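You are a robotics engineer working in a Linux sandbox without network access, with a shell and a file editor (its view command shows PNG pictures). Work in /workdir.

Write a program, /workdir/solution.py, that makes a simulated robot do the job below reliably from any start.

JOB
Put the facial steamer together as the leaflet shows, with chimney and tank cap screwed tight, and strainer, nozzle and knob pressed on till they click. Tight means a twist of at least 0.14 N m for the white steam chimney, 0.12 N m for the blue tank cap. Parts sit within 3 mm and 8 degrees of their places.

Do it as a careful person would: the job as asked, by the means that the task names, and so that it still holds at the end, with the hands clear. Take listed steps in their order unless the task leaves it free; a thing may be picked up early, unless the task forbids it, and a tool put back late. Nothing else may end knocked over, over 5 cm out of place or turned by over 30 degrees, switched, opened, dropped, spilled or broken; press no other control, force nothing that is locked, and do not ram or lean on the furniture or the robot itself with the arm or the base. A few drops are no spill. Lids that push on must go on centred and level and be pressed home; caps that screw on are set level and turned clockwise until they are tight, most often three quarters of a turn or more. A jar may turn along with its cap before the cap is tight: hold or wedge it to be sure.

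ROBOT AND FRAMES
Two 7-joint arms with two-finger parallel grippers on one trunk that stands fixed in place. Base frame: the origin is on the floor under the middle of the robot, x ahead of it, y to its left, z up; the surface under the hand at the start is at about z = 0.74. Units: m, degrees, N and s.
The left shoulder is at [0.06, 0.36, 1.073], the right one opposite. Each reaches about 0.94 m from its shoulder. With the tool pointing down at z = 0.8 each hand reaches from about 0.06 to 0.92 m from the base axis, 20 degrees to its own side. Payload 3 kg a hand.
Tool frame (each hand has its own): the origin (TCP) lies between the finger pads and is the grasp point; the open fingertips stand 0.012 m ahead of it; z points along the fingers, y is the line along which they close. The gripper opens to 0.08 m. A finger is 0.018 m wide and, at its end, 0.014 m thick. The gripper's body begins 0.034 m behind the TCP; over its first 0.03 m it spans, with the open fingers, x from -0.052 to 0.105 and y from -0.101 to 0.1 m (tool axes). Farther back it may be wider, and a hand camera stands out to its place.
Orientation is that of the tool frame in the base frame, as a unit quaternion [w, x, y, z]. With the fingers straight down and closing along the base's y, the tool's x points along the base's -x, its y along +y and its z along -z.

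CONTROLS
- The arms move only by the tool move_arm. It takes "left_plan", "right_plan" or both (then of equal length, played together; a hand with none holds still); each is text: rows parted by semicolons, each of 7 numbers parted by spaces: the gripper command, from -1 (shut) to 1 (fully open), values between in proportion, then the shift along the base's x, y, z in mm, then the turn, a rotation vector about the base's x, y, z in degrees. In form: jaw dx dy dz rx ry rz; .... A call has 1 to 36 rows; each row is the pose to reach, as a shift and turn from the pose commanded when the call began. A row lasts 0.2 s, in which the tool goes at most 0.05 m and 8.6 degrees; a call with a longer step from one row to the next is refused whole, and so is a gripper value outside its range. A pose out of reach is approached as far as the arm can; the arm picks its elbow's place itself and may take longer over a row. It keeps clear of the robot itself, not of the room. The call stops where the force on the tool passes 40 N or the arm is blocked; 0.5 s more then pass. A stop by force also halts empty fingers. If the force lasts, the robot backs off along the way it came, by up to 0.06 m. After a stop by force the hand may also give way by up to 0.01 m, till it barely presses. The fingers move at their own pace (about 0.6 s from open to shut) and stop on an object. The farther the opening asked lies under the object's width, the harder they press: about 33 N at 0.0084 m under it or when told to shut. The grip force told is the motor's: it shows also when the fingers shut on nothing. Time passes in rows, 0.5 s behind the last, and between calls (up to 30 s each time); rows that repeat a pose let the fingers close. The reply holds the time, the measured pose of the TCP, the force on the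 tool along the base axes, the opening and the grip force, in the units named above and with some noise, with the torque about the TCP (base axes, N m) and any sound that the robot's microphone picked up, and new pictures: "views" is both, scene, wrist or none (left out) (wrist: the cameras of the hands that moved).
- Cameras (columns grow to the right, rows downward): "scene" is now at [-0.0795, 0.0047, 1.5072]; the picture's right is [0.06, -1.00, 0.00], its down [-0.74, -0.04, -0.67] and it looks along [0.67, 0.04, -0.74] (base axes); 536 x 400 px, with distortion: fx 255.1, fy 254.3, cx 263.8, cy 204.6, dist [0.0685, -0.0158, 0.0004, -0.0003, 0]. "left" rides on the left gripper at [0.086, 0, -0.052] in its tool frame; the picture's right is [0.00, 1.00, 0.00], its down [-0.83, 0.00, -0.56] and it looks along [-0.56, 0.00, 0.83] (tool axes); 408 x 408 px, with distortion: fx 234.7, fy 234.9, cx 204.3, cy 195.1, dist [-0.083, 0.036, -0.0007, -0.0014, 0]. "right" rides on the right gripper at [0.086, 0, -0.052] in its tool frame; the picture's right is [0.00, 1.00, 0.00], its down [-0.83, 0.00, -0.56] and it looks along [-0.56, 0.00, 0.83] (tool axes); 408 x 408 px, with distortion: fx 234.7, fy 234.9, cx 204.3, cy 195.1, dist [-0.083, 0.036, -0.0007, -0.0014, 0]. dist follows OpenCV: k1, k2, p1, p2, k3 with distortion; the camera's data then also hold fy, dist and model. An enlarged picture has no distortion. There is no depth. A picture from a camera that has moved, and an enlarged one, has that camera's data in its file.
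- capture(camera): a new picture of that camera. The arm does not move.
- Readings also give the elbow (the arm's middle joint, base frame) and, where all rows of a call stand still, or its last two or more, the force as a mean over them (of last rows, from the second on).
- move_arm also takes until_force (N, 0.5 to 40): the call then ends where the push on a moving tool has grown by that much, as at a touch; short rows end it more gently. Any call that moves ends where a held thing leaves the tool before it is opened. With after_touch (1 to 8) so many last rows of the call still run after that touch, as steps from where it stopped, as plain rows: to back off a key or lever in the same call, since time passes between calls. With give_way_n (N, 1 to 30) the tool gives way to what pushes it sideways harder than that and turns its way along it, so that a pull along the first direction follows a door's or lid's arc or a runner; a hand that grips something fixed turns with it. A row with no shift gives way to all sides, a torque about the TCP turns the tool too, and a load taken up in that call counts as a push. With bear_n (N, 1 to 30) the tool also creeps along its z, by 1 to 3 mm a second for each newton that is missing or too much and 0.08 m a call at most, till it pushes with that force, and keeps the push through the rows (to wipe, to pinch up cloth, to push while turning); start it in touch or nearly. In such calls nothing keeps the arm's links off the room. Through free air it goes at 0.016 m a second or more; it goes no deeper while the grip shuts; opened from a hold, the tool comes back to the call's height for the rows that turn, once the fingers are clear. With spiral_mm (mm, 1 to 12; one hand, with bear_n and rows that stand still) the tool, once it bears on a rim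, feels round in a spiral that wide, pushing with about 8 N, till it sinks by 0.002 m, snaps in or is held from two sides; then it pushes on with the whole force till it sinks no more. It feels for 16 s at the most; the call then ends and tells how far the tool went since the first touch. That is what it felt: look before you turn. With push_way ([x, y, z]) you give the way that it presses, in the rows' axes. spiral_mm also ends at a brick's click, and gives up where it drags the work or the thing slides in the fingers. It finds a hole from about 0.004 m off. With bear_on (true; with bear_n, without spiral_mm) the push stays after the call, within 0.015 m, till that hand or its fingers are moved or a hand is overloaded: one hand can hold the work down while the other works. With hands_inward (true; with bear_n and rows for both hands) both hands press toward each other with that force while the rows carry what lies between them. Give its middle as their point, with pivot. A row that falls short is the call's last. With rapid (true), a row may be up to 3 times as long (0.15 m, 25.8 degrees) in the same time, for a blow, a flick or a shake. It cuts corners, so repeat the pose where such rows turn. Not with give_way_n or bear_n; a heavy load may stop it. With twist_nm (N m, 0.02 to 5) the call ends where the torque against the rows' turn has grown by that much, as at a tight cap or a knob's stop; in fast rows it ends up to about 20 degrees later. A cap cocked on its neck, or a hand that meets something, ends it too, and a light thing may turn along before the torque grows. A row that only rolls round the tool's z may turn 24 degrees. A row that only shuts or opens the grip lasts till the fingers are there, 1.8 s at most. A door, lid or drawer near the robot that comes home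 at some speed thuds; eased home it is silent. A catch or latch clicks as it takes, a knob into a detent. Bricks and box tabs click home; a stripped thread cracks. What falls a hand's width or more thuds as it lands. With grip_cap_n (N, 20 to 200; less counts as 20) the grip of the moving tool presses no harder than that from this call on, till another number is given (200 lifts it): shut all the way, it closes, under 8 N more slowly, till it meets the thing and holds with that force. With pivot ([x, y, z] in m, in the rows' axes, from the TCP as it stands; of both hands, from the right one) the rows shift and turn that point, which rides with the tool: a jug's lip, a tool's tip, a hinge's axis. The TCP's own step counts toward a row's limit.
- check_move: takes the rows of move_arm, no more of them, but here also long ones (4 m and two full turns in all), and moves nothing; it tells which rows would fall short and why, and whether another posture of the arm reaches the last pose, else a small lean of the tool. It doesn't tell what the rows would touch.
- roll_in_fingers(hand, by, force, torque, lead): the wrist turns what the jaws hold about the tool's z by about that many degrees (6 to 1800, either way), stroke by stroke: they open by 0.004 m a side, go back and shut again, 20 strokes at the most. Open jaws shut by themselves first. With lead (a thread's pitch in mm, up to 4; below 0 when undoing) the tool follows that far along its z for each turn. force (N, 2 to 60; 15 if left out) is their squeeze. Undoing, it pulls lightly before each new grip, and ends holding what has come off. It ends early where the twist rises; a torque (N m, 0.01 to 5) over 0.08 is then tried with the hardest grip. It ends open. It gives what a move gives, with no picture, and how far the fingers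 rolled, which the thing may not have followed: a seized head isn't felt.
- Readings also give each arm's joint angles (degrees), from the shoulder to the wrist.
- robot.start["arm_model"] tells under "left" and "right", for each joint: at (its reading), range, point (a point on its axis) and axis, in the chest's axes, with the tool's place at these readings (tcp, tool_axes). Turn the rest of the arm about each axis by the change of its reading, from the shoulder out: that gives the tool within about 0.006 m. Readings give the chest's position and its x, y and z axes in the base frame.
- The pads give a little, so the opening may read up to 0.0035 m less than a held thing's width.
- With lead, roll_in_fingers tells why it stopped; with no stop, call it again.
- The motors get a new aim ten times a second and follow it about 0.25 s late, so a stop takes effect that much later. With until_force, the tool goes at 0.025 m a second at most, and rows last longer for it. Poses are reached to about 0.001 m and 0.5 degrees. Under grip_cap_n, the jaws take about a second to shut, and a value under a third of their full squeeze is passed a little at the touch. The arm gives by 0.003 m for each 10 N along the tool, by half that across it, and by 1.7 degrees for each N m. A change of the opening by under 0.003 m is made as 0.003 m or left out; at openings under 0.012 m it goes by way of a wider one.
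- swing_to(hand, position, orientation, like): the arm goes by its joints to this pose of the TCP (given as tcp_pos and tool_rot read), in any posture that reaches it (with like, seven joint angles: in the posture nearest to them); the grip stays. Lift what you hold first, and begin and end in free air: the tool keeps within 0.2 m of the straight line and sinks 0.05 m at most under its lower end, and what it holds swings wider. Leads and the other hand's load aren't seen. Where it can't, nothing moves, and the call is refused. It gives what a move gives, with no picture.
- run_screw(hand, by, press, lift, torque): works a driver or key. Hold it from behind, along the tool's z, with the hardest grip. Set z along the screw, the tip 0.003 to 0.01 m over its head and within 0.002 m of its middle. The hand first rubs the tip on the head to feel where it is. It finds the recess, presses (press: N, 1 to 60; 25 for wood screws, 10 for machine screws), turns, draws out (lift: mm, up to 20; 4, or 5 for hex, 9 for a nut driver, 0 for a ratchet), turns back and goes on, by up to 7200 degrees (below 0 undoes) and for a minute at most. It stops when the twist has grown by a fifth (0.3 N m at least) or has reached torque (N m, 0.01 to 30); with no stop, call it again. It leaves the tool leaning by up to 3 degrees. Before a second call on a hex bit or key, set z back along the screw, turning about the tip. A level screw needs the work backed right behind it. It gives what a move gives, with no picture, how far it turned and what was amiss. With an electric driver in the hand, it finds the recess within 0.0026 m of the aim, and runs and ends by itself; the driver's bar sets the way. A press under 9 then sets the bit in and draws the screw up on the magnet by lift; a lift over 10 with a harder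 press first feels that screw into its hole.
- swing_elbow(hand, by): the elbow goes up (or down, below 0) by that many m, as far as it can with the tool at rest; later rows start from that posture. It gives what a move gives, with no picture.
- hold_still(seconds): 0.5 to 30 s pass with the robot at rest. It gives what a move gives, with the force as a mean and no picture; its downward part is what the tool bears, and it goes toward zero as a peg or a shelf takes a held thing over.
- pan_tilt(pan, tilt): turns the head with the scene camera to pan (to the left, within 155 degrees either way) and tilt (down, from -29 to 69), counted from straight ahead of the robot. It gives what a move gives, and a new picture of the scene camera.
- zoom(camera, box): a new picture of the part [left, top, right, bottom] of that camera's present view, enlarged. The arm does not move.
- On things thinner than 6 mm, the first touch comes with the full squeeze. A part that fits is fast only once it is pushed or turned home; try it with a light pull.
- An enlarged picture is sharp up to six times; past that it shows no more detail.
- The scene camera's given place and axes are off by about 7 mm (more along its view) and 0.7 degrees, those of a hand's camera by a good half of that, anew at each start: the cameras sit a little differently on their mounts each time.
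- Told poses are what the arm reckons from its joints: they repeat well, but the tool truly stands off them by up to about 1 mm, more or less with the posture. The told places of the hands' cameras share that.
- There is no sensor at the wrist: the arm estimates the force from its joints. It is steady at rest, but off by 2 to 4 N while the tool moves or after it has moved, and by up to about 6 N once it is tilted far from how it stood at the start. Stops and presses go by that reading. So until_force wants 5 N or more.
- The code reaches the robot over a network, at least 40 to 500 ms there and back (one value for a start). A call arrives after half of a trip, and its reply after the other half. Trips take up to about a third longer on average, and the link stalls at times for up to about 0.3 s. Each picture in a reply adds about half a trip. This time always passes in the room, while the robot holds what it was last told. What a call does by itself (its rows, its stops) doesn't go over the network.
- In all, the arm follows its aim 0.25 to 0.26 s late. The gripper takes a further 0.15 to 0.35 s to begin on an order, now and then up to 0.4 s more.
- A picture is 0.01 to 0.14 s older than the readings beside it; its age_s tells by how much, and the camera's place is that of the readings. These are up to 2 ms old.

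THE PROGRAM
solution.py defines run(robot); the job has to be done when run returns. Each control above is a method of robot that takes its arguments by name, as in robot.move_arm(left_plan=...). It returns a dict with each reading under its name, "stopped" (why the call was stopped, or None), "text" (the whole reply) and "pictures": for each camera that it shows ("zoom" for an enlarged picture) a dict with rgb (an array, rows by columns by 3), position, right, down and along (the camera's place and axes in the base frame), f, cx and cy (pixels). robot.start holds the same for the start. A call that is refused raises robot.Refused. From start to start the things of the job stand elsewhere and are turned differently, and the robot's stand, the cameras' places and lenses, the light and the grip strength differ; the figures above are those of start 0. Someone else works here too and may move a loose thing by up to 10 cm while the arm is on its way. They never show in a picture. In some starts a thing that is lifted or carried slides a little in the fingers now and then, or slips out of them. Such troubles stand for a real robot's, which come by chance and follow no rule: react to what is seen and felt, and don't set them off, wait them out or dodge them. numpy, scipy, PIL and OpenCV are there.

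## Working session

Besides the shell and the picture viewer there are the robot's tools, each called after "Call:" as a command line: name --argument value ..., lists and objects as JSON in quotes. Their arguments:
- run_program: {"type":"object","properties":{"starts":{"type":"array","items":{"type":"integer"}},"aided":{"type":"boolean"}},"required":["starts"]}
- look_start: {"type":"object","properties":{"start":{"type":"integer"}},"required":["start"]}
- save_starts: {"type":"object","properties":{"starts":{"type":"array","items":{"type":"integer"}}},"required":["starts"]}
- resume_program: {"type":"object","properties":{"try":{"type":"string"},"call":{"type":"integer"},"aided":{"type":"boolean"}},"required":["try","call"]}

Start 0 reads:
time_s: 0.0
left_tcp_pos: [0.6219, 0.2653, 1.0166]
left_tool_rot: [0.0, -0.001, 1.0, 0.0]
left_force: [0.0, 0.0, 0.0]
left_wrist_torque: [0.0, 0.0, 0.0]
left_width: 0.08
left_grip_force: 0.0
left_joint angles: [4.9, 7.0, 4.8, 118.1, -0.7, 55.0, 10.1]
left_elbow: [0.1789, 0.343, 1.3772]
right_tcp_pos: [0.565, -0.1255, 1.0849]
right_tool_rot: [0.0, 0.001, 1.0, 0.0]
right_force: [0.0, 0.0, 0.0]
right_wrist_torque: [0.0, 0.0, 0.0]
right_width: 0.08
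right_grip_force: 0.1
right_joint angles: [20.9, 1.0, 4.0, 115.2, -0.1, 63.8, 25.0]
right_elbow: [0.14, -0.323, 1.388]
chest position: [-0.0001, -0.0001, 1.0731]
chest axes: [[1.0, 0.0, 0.0], [0.0, 1.0, 0.0], [0.0, 0.0, 1.0]]
head pan, tilt: [3.2, 47.7]
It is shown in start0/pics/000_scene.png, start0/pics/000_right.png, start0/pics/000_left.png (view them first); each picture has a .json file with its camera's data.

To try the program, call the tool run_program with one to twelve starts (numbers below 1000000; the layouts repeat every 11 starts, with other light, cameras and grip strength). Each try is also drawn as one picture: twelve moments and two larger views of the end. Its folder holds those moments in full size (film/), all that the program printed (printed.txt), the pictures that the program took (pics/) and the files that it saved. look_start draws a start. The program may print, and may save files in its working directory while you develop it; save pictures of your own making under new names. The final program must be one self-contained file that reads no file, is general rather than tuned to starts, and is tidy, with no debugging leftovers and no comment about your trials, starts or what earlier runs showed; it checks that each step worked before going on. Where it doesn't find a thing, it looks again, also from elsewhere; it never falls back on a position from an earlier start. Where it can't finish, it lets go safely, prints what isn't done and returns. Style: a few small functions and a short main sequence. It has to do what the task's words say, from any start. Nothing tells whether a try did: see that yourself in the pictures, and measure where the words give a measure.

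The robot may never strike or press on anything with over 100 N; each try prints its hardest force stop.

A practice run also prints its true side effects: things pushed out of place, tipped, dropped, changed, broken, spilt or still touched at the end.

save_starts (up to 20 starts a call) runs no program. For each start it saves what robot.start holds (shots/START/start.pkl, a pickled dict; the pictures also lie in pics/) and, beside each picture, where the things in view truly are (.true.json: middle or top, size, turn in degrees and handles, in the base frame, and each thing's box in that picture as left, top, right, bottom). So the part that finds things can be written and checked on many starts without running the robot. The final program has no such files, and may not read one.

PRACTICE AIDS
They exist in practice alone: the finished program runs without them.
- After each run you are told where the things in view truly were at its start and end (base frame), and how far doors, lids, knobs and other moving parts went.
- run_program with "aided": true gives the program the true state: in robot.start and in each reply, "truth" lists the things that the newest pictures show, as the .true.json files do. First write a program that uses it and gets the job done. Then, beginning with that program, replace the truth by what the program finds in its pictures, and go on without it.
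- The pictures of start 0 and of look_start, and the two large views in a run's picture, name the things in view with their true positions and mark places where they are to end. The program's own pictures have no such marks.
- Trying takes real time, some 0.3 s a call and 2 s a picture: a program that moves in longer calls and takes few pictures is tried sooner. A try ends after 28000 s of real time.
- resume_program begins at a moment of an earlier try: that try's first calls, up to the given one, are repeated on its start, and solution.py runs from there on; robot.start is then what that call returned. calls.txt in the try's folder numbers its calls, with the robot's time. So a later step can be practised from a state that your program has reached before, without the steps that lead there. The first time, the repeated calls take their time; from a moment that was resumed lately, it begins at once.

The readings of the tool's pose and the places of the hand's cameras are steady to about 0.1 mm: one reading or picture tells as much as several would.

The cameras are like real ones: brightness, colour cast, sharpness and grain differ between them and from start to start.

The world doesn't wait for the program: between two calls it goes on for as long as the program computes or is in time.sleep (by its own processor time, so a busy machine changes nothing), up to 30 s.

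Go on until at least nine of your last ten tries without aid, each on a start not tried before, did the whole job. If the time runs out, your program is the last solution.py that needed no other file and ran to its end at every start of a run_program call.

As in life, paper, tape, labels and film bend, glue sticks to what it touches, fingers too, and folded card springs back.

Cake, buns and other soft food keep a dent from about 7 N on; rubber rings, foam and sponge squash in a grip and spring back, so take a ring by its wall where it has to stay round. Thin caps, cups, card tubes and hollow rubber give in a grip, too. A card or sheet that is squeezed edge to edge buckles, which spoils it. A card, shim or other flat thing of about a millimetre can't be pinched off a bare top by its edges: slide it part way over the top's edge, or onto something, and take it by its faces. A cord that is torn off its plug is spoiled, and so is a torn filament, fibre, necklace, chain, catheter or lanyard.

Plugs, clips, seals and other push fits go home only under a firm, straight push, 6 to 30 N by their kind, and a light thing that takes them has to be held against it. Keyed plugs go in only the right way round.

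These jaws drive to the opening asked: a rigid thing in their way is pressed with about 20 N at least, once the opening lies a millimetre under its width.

```bash
cd /workdir; ls -laR . | head -50; cat start0/pics/*.json
```

```text
.:
total 16
drwxr-xr-x  4 agent agent 4096 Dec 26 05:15 .
drwxr-xr-x 22 root  root  4096 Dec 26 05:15 ..
drwxr-xr-x  2 agent agent 4096 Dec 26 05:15 pics
drwxr-xr-x  3 agent agent 4096 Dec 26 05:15 start0

./pics:
total 8
drwxr-xr-x 2 agent agent 4096 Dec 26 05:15 .
drwxr-xr-x 4 agent agent 4096 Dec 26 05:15 ..

./start0:
total 12
drwxr-xr-x 3 agent agent 4096 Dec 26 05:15 .
drwxr-xr-x 4 agent agent 4096 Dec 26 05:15 ..
drwxr-xr-x 2 agent agent 4096 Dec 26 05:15 pics

./start0/pics:
total 824
drwxr-xr-x 2 agent agent   4096 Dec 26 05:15 .
drwxr-xr-x 3 agent agent   4096 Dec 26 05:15 ..
-rw-r--r-- 1 agent agent    272 Jan  1  1970 000_left.json
-rw-r--r-- 1 agent agent 235288 Jan  1  1970 000_left.png
-rw-r--r-- 1 agent agent    275 Jan  1  1970 000_right.json
-rw-r--r-- 1 agent agent 245572 Jan  1  1970 000_right.png
-rw-r--r-- 1 agent agent    278 Jan  1  1970 000_scene.json
-rw-r--r-- 1 agent agent 339438 Jan  1  1970 000_scene.png
{"position": [0.5356, 0.2652, 1.0695], "right": [-0.0014, 1.0, -0.0007], "down": [0.827, 0.0015, 0.5622], "along": [0.5622, 0.0002, -0.827], "f": 234.7, "cx": 204.3, "cy": 195.1, "fy": 234.9, "dist": [-0.083, 0.036, -0.0007, -0.0014, 0], "model": "radial", "age_s": 0.023}{"position": [0.4785, -0.1259, 1.138], "right": [0.0015, 1.0, -0.0007], "down": [0.8272, -0.0009, 0.5619], "along": [0.5619, -0.0015, -0.8272], "f": 234.7, "cx": 204.3, "cy": 195.1, "fy": 234.9, "dist": [-0.083, 0.036, -0.0007, -0.0014, 0], "model": "radial", "age_s": 0.035}{"position": [-0.0795, 0.0047, 1.5072], "right": [0.0552, -0.9985, 0.0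], "down": [-0.7383, -0.0408, -0.6733], "along": [0.6723, 0.0371, -0.7394], "f": 255.1, "cx": 263.8, "cy": 204.6, "fy": 254.3, "dist": [0.0685, -0.0158, 0.0004, -0.0003, 0], "model": "radial", "age_s": 0.017}
```

View /workdir/start0/pics/000_scene.png

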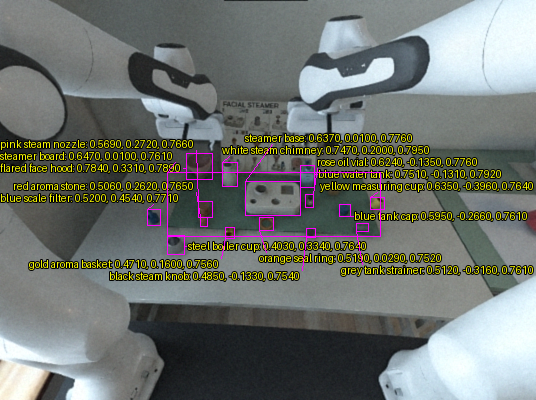

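View /workdir/start0/pics/000_right.png

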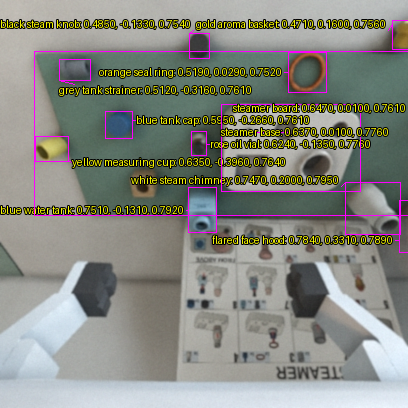

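View /workdir/start0/pics/000_left.png

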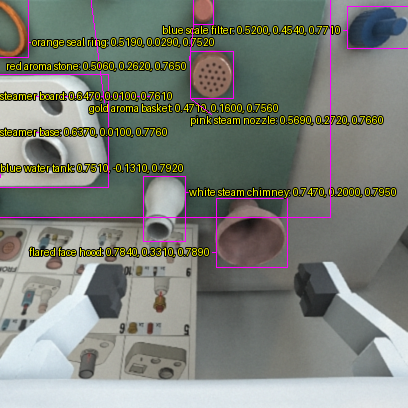

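Call:
save_starts --starts '[0,1,2,3,4,5,6,7,8,9,10]'

```text
shots/0: start.pkl, pics/000_scene.true.json, pics/000_right.true.json, pics/000_left.true.json
shots/1: start.pkl, pics/000_scene.true.json, pics/000_right.true.json, pics/000_left.true.json
shots/2: start.pkl, pics/000_scene.true.json, pics/000_right.true.json, pics/000_left.true.json
shots/3: start.pkl, pics/000_scene.true.json, pics/000_right.true.json, pics/000_left.true.json
shots/4: start.pkl, pics/000_scene.true.json, pics/000_right.true.json, pics/000_left.true.json
shots/5: start.pkl, pics/000_scene.true.json, pics/000_right.true.json, pics/000_left.true.json
shots/6: start.pkl, pics/000_scene.true.json, pics/000_right.true.json, pics/000_left.true.json
shots/7: start.pkl, pics/000_scene.true.json, pics/000_right.true.json, pics/000_left.true.json
shots/8: start.pkl, pics/000_scene.true.json, pics/000_right.true.json, pics/000_left.true.json
shots/9: start.pkl, pics/000_scene.true.json, pics/000_right.true.json, pics/000_left.true.json
shots/10: start.pkl, pics/000_scene.true.json, pics/000_right.true.json, pics/000_left.true.json
```

```bash
cd /workdir; nproc; free -g; python3 -c "import sys,numpy,scipy,cv2,PIL;print(sys.version,numpy.__version__,scipy.__version__,cv2.__version__,PIL.__version__)"; pip list 2>/dev/null | head -50
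```

```text
2
               total        used        free      shared  buff/cache   available
Mem:               3           0           3           0           0           3
Swap:              0           0           0
3.13.15 (main, Aug  5 2026, 12:25:43) [GCC 15.3.0] 2.3.5 1.16.1 4.12.0 12.3.0
```

```bash
cd /workdir; ls -R shots/0; cat shots/0/pics/000_scene.true.json; python3 -c "
import pickle
s=pickle.load(open('shots/0/start.pkl','rb'))
for k,v in s.items():
    if k=='pictures':
        for c,p in v.items(): print(c,{a:(b.shape if hasattr(b,'shape') and b.ndim==3 else b) for a,b in p.items()})
    else: print(k,repr(v))
"; which gcc g++ cc; python3 -c "help('modules')" 2>/dev/null | head -100
```

```text
shots/0:
pics
start.pkl

shots/0/pics:
000_left.json
000_left.png
000_left.true.json
000_right.json
000_right.png
000_right.true.json
000_scene.json
000_scene.png
000_scene.true.json
{"time_s": 0.0, "things": [{"name": "steel boiler cup", "centre": [0.403, 0.334, 0.764], "size": [0.044, 0.044, 0.049], "yaw": 167.0, "tilt": 0, "foot_top_z": [0.74, 0.789], "box": [167, 235, 184, 254]}, {"name": "blue scale filter", "centre": [0.52, 0.454, 0.771], "size": [0.036, 0.036, 0.062], "yaw": -17.0, "tilt": 0, "foot_top_z": [0.74, 0.802], "box": [147, 209, 160, 225]}, {"name": "orange seal ring", "centre": [0.519, 0.029, 0.752], "size": [0.054, 0.054, 0.008], "yaw": -22.0, "tilt": 0, "foot_top_z": [0.748, 0.756], "box": [259, 217, 273, 230]}, {"name": "gold aroma basket", "centre": [0.471, 0.16, 0.756], "size": [0.035, 0.035, 0.027], "yaw": -103.0, "tilt": 79, "foot_top_z": [0.73, 0.783], "box": [225, 227, 234, 238]}, {"name": "red aroma stone", "centre": [0.506, 0.262, 0.765], "size": [0.02, 0.02, 0.034], "yaw": 18.0, "tilt": 0, "foot_top_z": [0.748, 0.782], "box": [200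, 217, 207, 226]}, {"name": "flared face hood", "centre": [0.784, 0.331, 0.789], "size": [0.104, 0.104, 0.082], "yaw": -170.0, "tilt": 0, "foot_top_z": [0.748, 0.83], "box": [186, 153, 212, 179]}, {"name": "blue water tank", "centre": [0.751, -0.131, 0.792], "size": [0.05, 0.05, 0.089], "yaw": 0.0, "tilt": 0, "foot_top_z": [0.748, 0.837], "box": [300, 165, 314, 187]}, {"name": "yellow measuring cup", "centre": [0.635, -0.396, 0.764], "size": [0.032, 0.032, 0.04], "yaw": 11.0, "tilt": 19, "foot_top_z": [0.739, 0.789], "box": [370, 197, 384, 209]}, {"name": "rose oil vial", "centre": [0.624, -0.135, 0.776], "size": [0.024, 0.024, 0.056], "yaw": -61.0, "tilt": 0, "foot_top_z": [0.748, 0.804], "box": [305, 194, 313, 207]}, {"name": "white steam chimney", "centre": [0.747, 0.2, 0.795], "size": [0.062, 0.062, 0.095], "yaw": -90.0, "tilt": 0, "foot_top_z": [0.748, 0.843], "box": [222, 162, 237, 186]}, {"name": "pink steam nozzle", "centre": [0.569, 0.272, 0.766], "size": [0.052, 0.052, 0.036], "yaw": -157.0, "tilt": 0, "foot_top_z": [0.748, 0.784], "box": [198, 201, 212, 217]}, {"name": "grey tank strainer", "centre": [0.512, -0.316, 0.761], "size": [0.027, 0.027, 0.034], "yaw": 157.0, "tilt": 84, "foot_top_z": [0.742, 0.779], "box": [356, 223, 368, 231]}, {"name": "blue tank cap", "centre": [0.595, -0.266, 0.761], "size": [0.036, 0.036, 0.027], "yaw": -115.0, "tilt": 0, "foot_top_z": [0.748, 0.775], "box": [339, 204, 350, 216]}, {"name": "black steam knob", "centre": [0.485, -0.133, 0.754], "size": [0.028, 0.028, 0.017], "yaw": 170.0, "tilt": 28, "foot_top_z": [0.739, 0.769], "box": [306, 228, 315, 237]}, {"name": "steamer base", "centre": [0.637, 0.01, 0.776], "size": [0.209, 0.14, 0.057], "yaw": -90.0, "tilt": 0, "foot_top_z": [0.748, 0.805], "box": [245, 181, 300, 215]}, {"name":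 "steamer board", "centre": [0.647, 0.01, 0.761], "size": [0.78, 0.31, 0.042], "yaw": -90.0, "tilt": 0, "foot_top_z": [0.74, 0.782], "box": [167, 172, 380, 236]}]}stopped None
text 'time_s: 0.0\nleft_tcp_pos: [0.6219, 0.2653, 1.0166]\nleft_tool_rot: [0.0, -0.001, 1.0, 0.0]\nleft_force: [0.0, 0.0, 0.0]\nleft_wrist_torque: [0.0, 0.0, 0.0]\nleft_width: 0.08\nleft_grip_force: 0.0\nleft_joint angles: [4.9, 7.0, 4.8, 118.1, -0.7, 55.0, 10.1]\nleft_elbow: [0.1789, 0.343, 1.3772]\nright_tcp_pos: [0.565, -0.1255, 1.0849]\nright_tool_rot: [0.0, 0.001, 1.0, 0.0]\nright_force: [0.0, 0.0, 0.0]\nright_wrist_torque: [0.0, 0.0, 0.0]\nright_width: 0.08\nright_grip_force: 0.1\nright_joint angles: [20.9, 1.0, 4.0, 115.2, -0.1, 63.8, 25.0]\nright_elbow: [0.14, -0.323, 1.388]\nchest position: [-0.0001, -0.0001, 1.0731]\nchest axes: [[1.0, 0.0, 0.0], [0.0, 1.0, 0.0], [0.0, 0.0, 1.0]]\nhead pan, tilt: [3.2, 47.7]'
time_s 0.0
left_tcp_pos [0.6219, 0.2653, 1.0166]
left_tool_rot [0.0, -0.001, 1.0, 0.0]
left_force [0.0, 0.0, 0.0]
left_wrist_torque [0.0, 0.0, 0.0]
left_width 0.08
left_grip_force 0.0
left_joint angles [4.9, 7.0, 4.8, 118.1, -0.7, 55.0, 10.1]
left_elbow [0.1789, 0.343, 1.3772]
right_tcp_pos [0.565, -0.1255, 1.0849]
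right_tool_rot [0.0, 0.001, 1.0, 0.0]
right_force [0.0, 0.0, 0.0]
right_wrist_torque [0.0, 0.0, 0.0]
right_width 0.08
right_grip_force 0.1
right_joint angles [20.9, 1.0, 4.0, 115.2, -0.1, 63.8, 25.0]
right_elbow [0.14, -0.323, 1.388]
chest position [-0.0001, -0.0001, 1.0731]
chest axes [[1.0, 0.0, 0.0], [0.0, 1.0, 0.0], [0.0, 0.0, 1.0]]
head pan, tilt [3.2, 47.7]
scene {'position': array([-0.0795,  0.0047,  1.5072]), 'right': array([ 0.0552, -0.9985,  0.    ]), 'down': array([-0.7383, -0.0408, -0.6733]), 'along': array([ 0.6723,  0.0371, -0.7394]), 'f': 255.1, 'cx': 263.8, 'cy': 204.6, 'fy': 254.3, 'dist': array([ 0.0685, -0.0158,  0.0004, -0.0003,  0.    ]), 'model': 'radial', 'age_s': 0.017, 'rgb': (400, 536, 3)}
right {'position': array([ 0.4785, -0.1259,  1.138 ]), 'right': array([ 1.5e-03,  1.0e+00, -7.0e-04]), 'down': array([ 0.8272, -0.0009,  0.5619]), 'along': array([ 0.5619, -0.0015, -0.8272]), 'f': 234.7, 'cx': 204.3, 'cy': 195.1, 'fy': 234.9, 'dist': array([-0.083 ,  0.036 , -0.0007, -0.0014,  0.    ]), 'model': 'radial', 'age_s': 0.035, 'rgb': (408, 408, 3)}
left {'position': array([0.5356, 0.2652, 1.0695]), 'right': array([-1.4e-03,  1.0e+00, -7.0e-04]), 'down': array([0.827 , 0.0015, 0.5622]), 'along': array([ 5.622e-01,  2.000e-04, -8.270e-01]), 'f': 234.7, 'cx': 204.3, 'cy': 195.1, 'fy': 234.9, 'dist': array([-0.083 ,  0.036 , -0.0007, -0.0014,  0.    ]), 'model': 'radial', 'age_s': 0.023, 'rgb': (408, 408, 3)}
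arm_model {'left': {'at': [4.91, 7.03, 4.78, 118.06, -0.7, 54.97, 10.12], 'range': [[-164.0, 164.0], [-99.0, 99.0], [-164.0, 164.0], [6.0, 174.0], [-164.0, 164.0], [-33.0, 179.0], [-209.0, 119.0]], 'point': [[0.06, 0.36, 0.0], [0.06, 0.36, 0.0], [0.0986, 0.3567, 0.3136], [0.1793, 0.3429, 0.3036], [0.5356, 0.2807, 0.1505], [0.5356, 0.2807, 0.1505], [0.6222, 0.2654, 0.0434]], 'axis': [[0.0, 0.0, -1.0], [0.0855, 0.9963, 0.0], [-0.122, 0.0105, -0.9925], [0.1676, 0.9858, -0.0102], [-0.8059, 0.1429, 0.5745], [0.1745, 0.9847, -0.0002], [0.0007, 0.0001, 1.0]], 'slides': [False, False, False, False, False, False, False], 'tcp': [0.6221, 0.2653, -0.0566], 'tool_axes': [[-1.0, -0.0013, 0.0007], [-0.0013, 1.0, -0.0001], [-0.0007, -0.0001, -1.0]]}, 'right': {'at': [20.94, 0.98, 3.99, 115.23, -0.08, 63.82, 25.05], 'range': [[-164.0, 164.0], [-99.0, 99.0], [-164.0, 164.0], [6.0, 174.0], [-164.0, 164.0], [-33.0, 179.0], [-209.0, 119.0]], 'point': [[0.06, -0.36, 0.0], [0.06, -0.36, 0.0], [0.0651, -0.3581, 0.316], [0.1399, -0.3233, 0.3145], [0.4853, -0.1626, 0.2189], [0.4853, -0.1626, 0.2189], [0.565, -0.1255, 0.1119]], 'axis': [[0.0, 0.0, 1.0], [-0.3573, 0.934, 0.0], [0.0161, 0.0061, 0.9999], [-0.4215, 0.9068, 0.0012], [0.8134, 0.3786, -0.4417], [-0.422, 0.9066, 0.0], [-0.0005, -0.0003, -1.0]], 'slides': [False, False, False, False, False, False, False], 'tcp': [0.565, -0.1255, 0.0119], 'tool_axes': [[-1.0, 0.0015, 0.0005], [0.0015, 1.0, -0.0003], [-0.0005, -0.0003, -1.0]]}}

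Please wait a moment while I gather a list of all available modules...

OpenGL              _stat               fcntl               readline
PIL                 _statistics         filecmp             reprlib
__future__          _string             fileinput           resource
__hello__           _strptime           fnmatch             rlcompleter
__phello__          _struct             fractions           robot_link
_abc                _suggestions        fsspec              runpy
_aix_support        _symtable           ftplib              sched
_android_support    _sysconfig          functools           scipy
_apple_support      _sysconfigdata__linux_x86_64-linux-gnu gc                  secrets
_ast                _testbuffer         genericpath         select
_asyncio            _testcapi           getopt              selectors
_bisect             _testclinic         getpass             shelve
_blake2             _testclinic_limited gettext             shlex
_bz2                _testexternalinspection glfw                shutil
_codecs             _testimportmultiple glob                signal
_codecs_cn          _testinternalcapi   graphlib            site
_codecs_hk          _testlimitedcapi    grp                 smtplib
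_codecs_iso2022     _testmultiphase     gzip                socket
_codecs_jp          _testsinglephase    hashlib             socketserver
_codecs_kr          _thread             heapq               sqlite3
_codecs_tw          _threading_local    hmac                sre_compile
_collections        _tokenize           html                sre_constants
_collections_abc    _tracemalloc        http                sre_parse
_colorize           _typing             idlelib             ssl
_compat_pickle      _uuid               imaplib             stat
_compression        _warnings           importlib           statistics
_contextvars        _weakref            importlib_resources string
_csv                _weakrefset         inspect             stringprep
_ctypes             _xxtestfuzz         io                  struct
_ctypes_test        _zoneinfo           ipaddress           subprocess
_curses             abc                 itertools           symtable
_curses_panel       absl                json                sys
_datetime           antigravity         keyword             sysconfig
_dbm                argparse            linecache           syslog
_decimal            array               locale              tabnanny
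_elementtree        ast                 logging             tarfile
_functools          asyncio             lzma                tempfile
_gdbm               atexit              mailbox             termios
_hashlib            base64              marshal             test
_heapq              bdb                 math                textwrap
_imp                binascii            mimetypes           this
_interpchannels     bisect              mmap                threading
_interpqueues       builtins            modulefinder        time
_interpreters       bz2                 mujoco              timeit
_io                 cProfile            multiprocessing     tkinter
_ios_support        calendar            netrc               token
_json               cmath               ntpath              tokenize
_locale             cmd                 nturl2path          tomllib
_lsprof             code                numbers             trace
_lzma               codecs              numpy               traceback
_markupbase         codeop              opcode              tracemalloc
_md5                collections         operator            tty
_multibytecodec     colorsys            optparse            turtle
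_multiprocessing    compileall          os                  turtledemo
_opcode             concurrent          pathlib             types
_opcode_metadata    configparser        pdb                 typing
_operator           contextlib          pickle              typing_extensions
_osx_support        contextvars         pickletools         unicodedata
_pickle             copy                pkgutil             unittest
_posixshmem         copyreg             platform            urllib
_posixsubprocess    csv                 plistlib            uuid
_py_abc             ctypes              poplib              venv
_pydatetime         curses              posix               warnings
_pydecimal          cv2                 posixpath           wave
_pyio               dataclasses         pprint              weakref
_pylong             datetime            profile             webbrowser
_pyrepl             dbm                 pstats              wsgiref
_queue              decimal             pty                 xml
_random             difflib             pwd                 xmlrpc
_sha1               dis                 py_compile          xxlimited
_sha2               doctest             pyclbr              xxlimited_35
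_sha3               email               pydoc               xxsubtype
_signal             encodings           pydoc_data          zipapp
_sitebuiltins       ensurepip           pyexpat             zipfile
_socket             enum                queue               zipimport
_sqlite3            errno               quopri              zipp
_sre                etils               random              zlib
_ssl                faulthandler        re                  zoneinfo

Enter any module name to get more help.  Or, type "modules spam" to search
for modules whose name or summary contain the string "spam".
which: no gcc in (/usr/local/sbin:/usr/local/bin:/usr/sbin:/usr/bin:/sbin:/bin)
which: no g++ in (/usr/local/sbin:/usr/local/bin:/usr/sbin:/usr/bin:/sbin:/bin)
which: no cc in (/usr/local/sbin:/usr/local/bin:/usr/sbin:/usr/bin:/sbin:/bin)
```

```bash
cd /workdir; cat > solution.py <<'E'
import numpy as np
def run(robot):
    r=robot.zoom(camera="scene", box=[215,95,315,175])
    print(r["text"]); print({k:v for k,v in r["pictures"]["zoom"].items() if k!='rgb'}, r["pictures"]["zoom"]["rgb"].shape)
    r=robot.zoom(camera="scene", box=[225,165,315,232])
    r=robot.zoom(camera="right", box=[170,210,400,400])
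    print(r["text"]); print({k:v for k,v in r["pictures"]["zoom"].items() if k!='rgb'}, r["pictures"]["zoom"]["rgb"].shape)
    r=robot.zoom(camera="right", box=[170,210,270,310])
    r=robot.zoom(camera="right", box=[220,80,360,220])
    r=robot.zoom(camera="left", box=[0,60,140,200])
E
python3 - <<'E'
from PIL import Image
ims=[Image.open(f'/workdir/shots/{i}/pics/000_scene.png').crop((110,70,430,290)).resize((640,440),Image.LANCZOS) for i in range(11)]
W=Image.new('RGB',(640*3,440*4))
for i,im in enumerate(ims): W.paste(im,((i%3)*640,(i//3)*440))
W.save('/workdir/pics/all_scene.png')
E
```

```text
(no output)
```

Call:
run_program --starts '[0]'

```text
start 0: the program ran to its end; ended at 1 s after 6 calls; force stops 0; side effects: none; picture: runs/002_start0/film.png
truly, at the start (base frame, m): steel boiler cup middle [0.403, 0.334, 0.764], turned 167.0 degrees; blue scale filter middle [0.52, 0.454, 0.771], turned -17.0 degrees; orange seal ring middle [0.519, 0.029, 0.752], turned -22.0 degrees; gold aroma basket middle [0.471, 0.16, 0.756], turned -103.0 degrees; red aroma stone middle [0.506, 0.262, 0.765], turned 18.0 degrees; flared face hood middle [0.784, 0.331, 0.789], turned -170.0 degrees; blue water tank middle [0.751, -0.131, 0.792], turned 0.0 degrees; yellow measuring cup middle [0.635, -0.396, 0.764], turned 11.0 degrees; rose oil vial middle [0.624, -0.135, 0.776], turned -61.0 degrees; white steam chimney middle [0.747, 0.2, 0.795], turned -90.0 degrees; pink steam nozzle middle [0.569, 0.272, 0.766], turned -157.0 degrees; grey tank strainer middle [0.512, -0.316, 0.761], turned 157.0 degrees; blue tank cap middle [0.595, -0.266, 0.761], turned -115.0 degrees; black steam knob middle [0.485, -0.133, 0.754], turned 170.0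 degrees; steamer base middle [0.637, 0.01, 0.776], turned -90.0 degrees; steamer board middle [0.647, 0.01, 0.761], turned -90.0 degrees
truly, at the end (base frame, m): steel boiler cup middle [0.403, 0.334, 0.764], turned 167.0 degrees; blue scale filter middle [0.52, 0.454, 0.771], turned -17.0 degrees; orange seal ring middle [0.519, 0.029, 0.752], turned -22.0 degrees; gold aroma basket middle [0.471, 0.16, 0.756], turned -103.0 degrees; red aroma stone middle [0.506, 0.262, 0.765], turned 18.0 degrees; flared face hood middle [0.784, 0.331, 0.789], turned -170.0 degrees; blue water tank middle [0.751, -0.131, 0.792], turned 0.0 degrees; yellow measuring cup middle [0.635, -0.396, 0.764], turned 11.0 degrees; rose oil vial middle [0.624, -0.135, 0.776], turned -61.0 degrees; white steam chimney middle [0.747, 0.2, 0.795], turned -90.0 degrees; pink steam nozzle middle [0.569, 0.272, 0.766], turned -157.0 degrees; grey tank strainer middle [0.512, -0.316, 0.761], turned 157.0 degrees; blue tank cap middle [0.595, -0.266, 0.761], turned -115.0 degrees; black steam knob middle [0.485, -0.133, 0.754], turned 170.0 degrees; steamer base middle [0.637, 0.01, 0.776], turned -90.0 degrees; steamer board middle [0.647, 0.01, 0.761], turned -90.0 degrees
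5.00 times; it has an f, cx and cy of its own
{'position': array([-0.0795,  0.0047,  1.5072]), 'right': array([ 0.0552, -0.9985,  0.    ]), 'down': array([-0.7383, -0.0408, -0.6733]), 'along': array([ 0.6723,  0.0371, -0.7394]), 'f': 1274.5, 'cx': 261.9, 'cy': 543.2, 'age_s': 0.046} (396, 536, 3)
1.69 times; it has an f, cx and cy of its own
{'position': array([ 0.4785, -0.1259,  1.1381]), 'right': array([ 1.6e-03,  1.0e+00, -7.0e-04]), 'down': array([ 0.8271, -0.001 ,  0.562 ]), 'along': array([ 0.562 , -0.0016, -0.8271]), 'f': 395.6, 'cx': 60.0, 'cy': 27.4, 'age_s': 0.047} (408, 408, 3)
```

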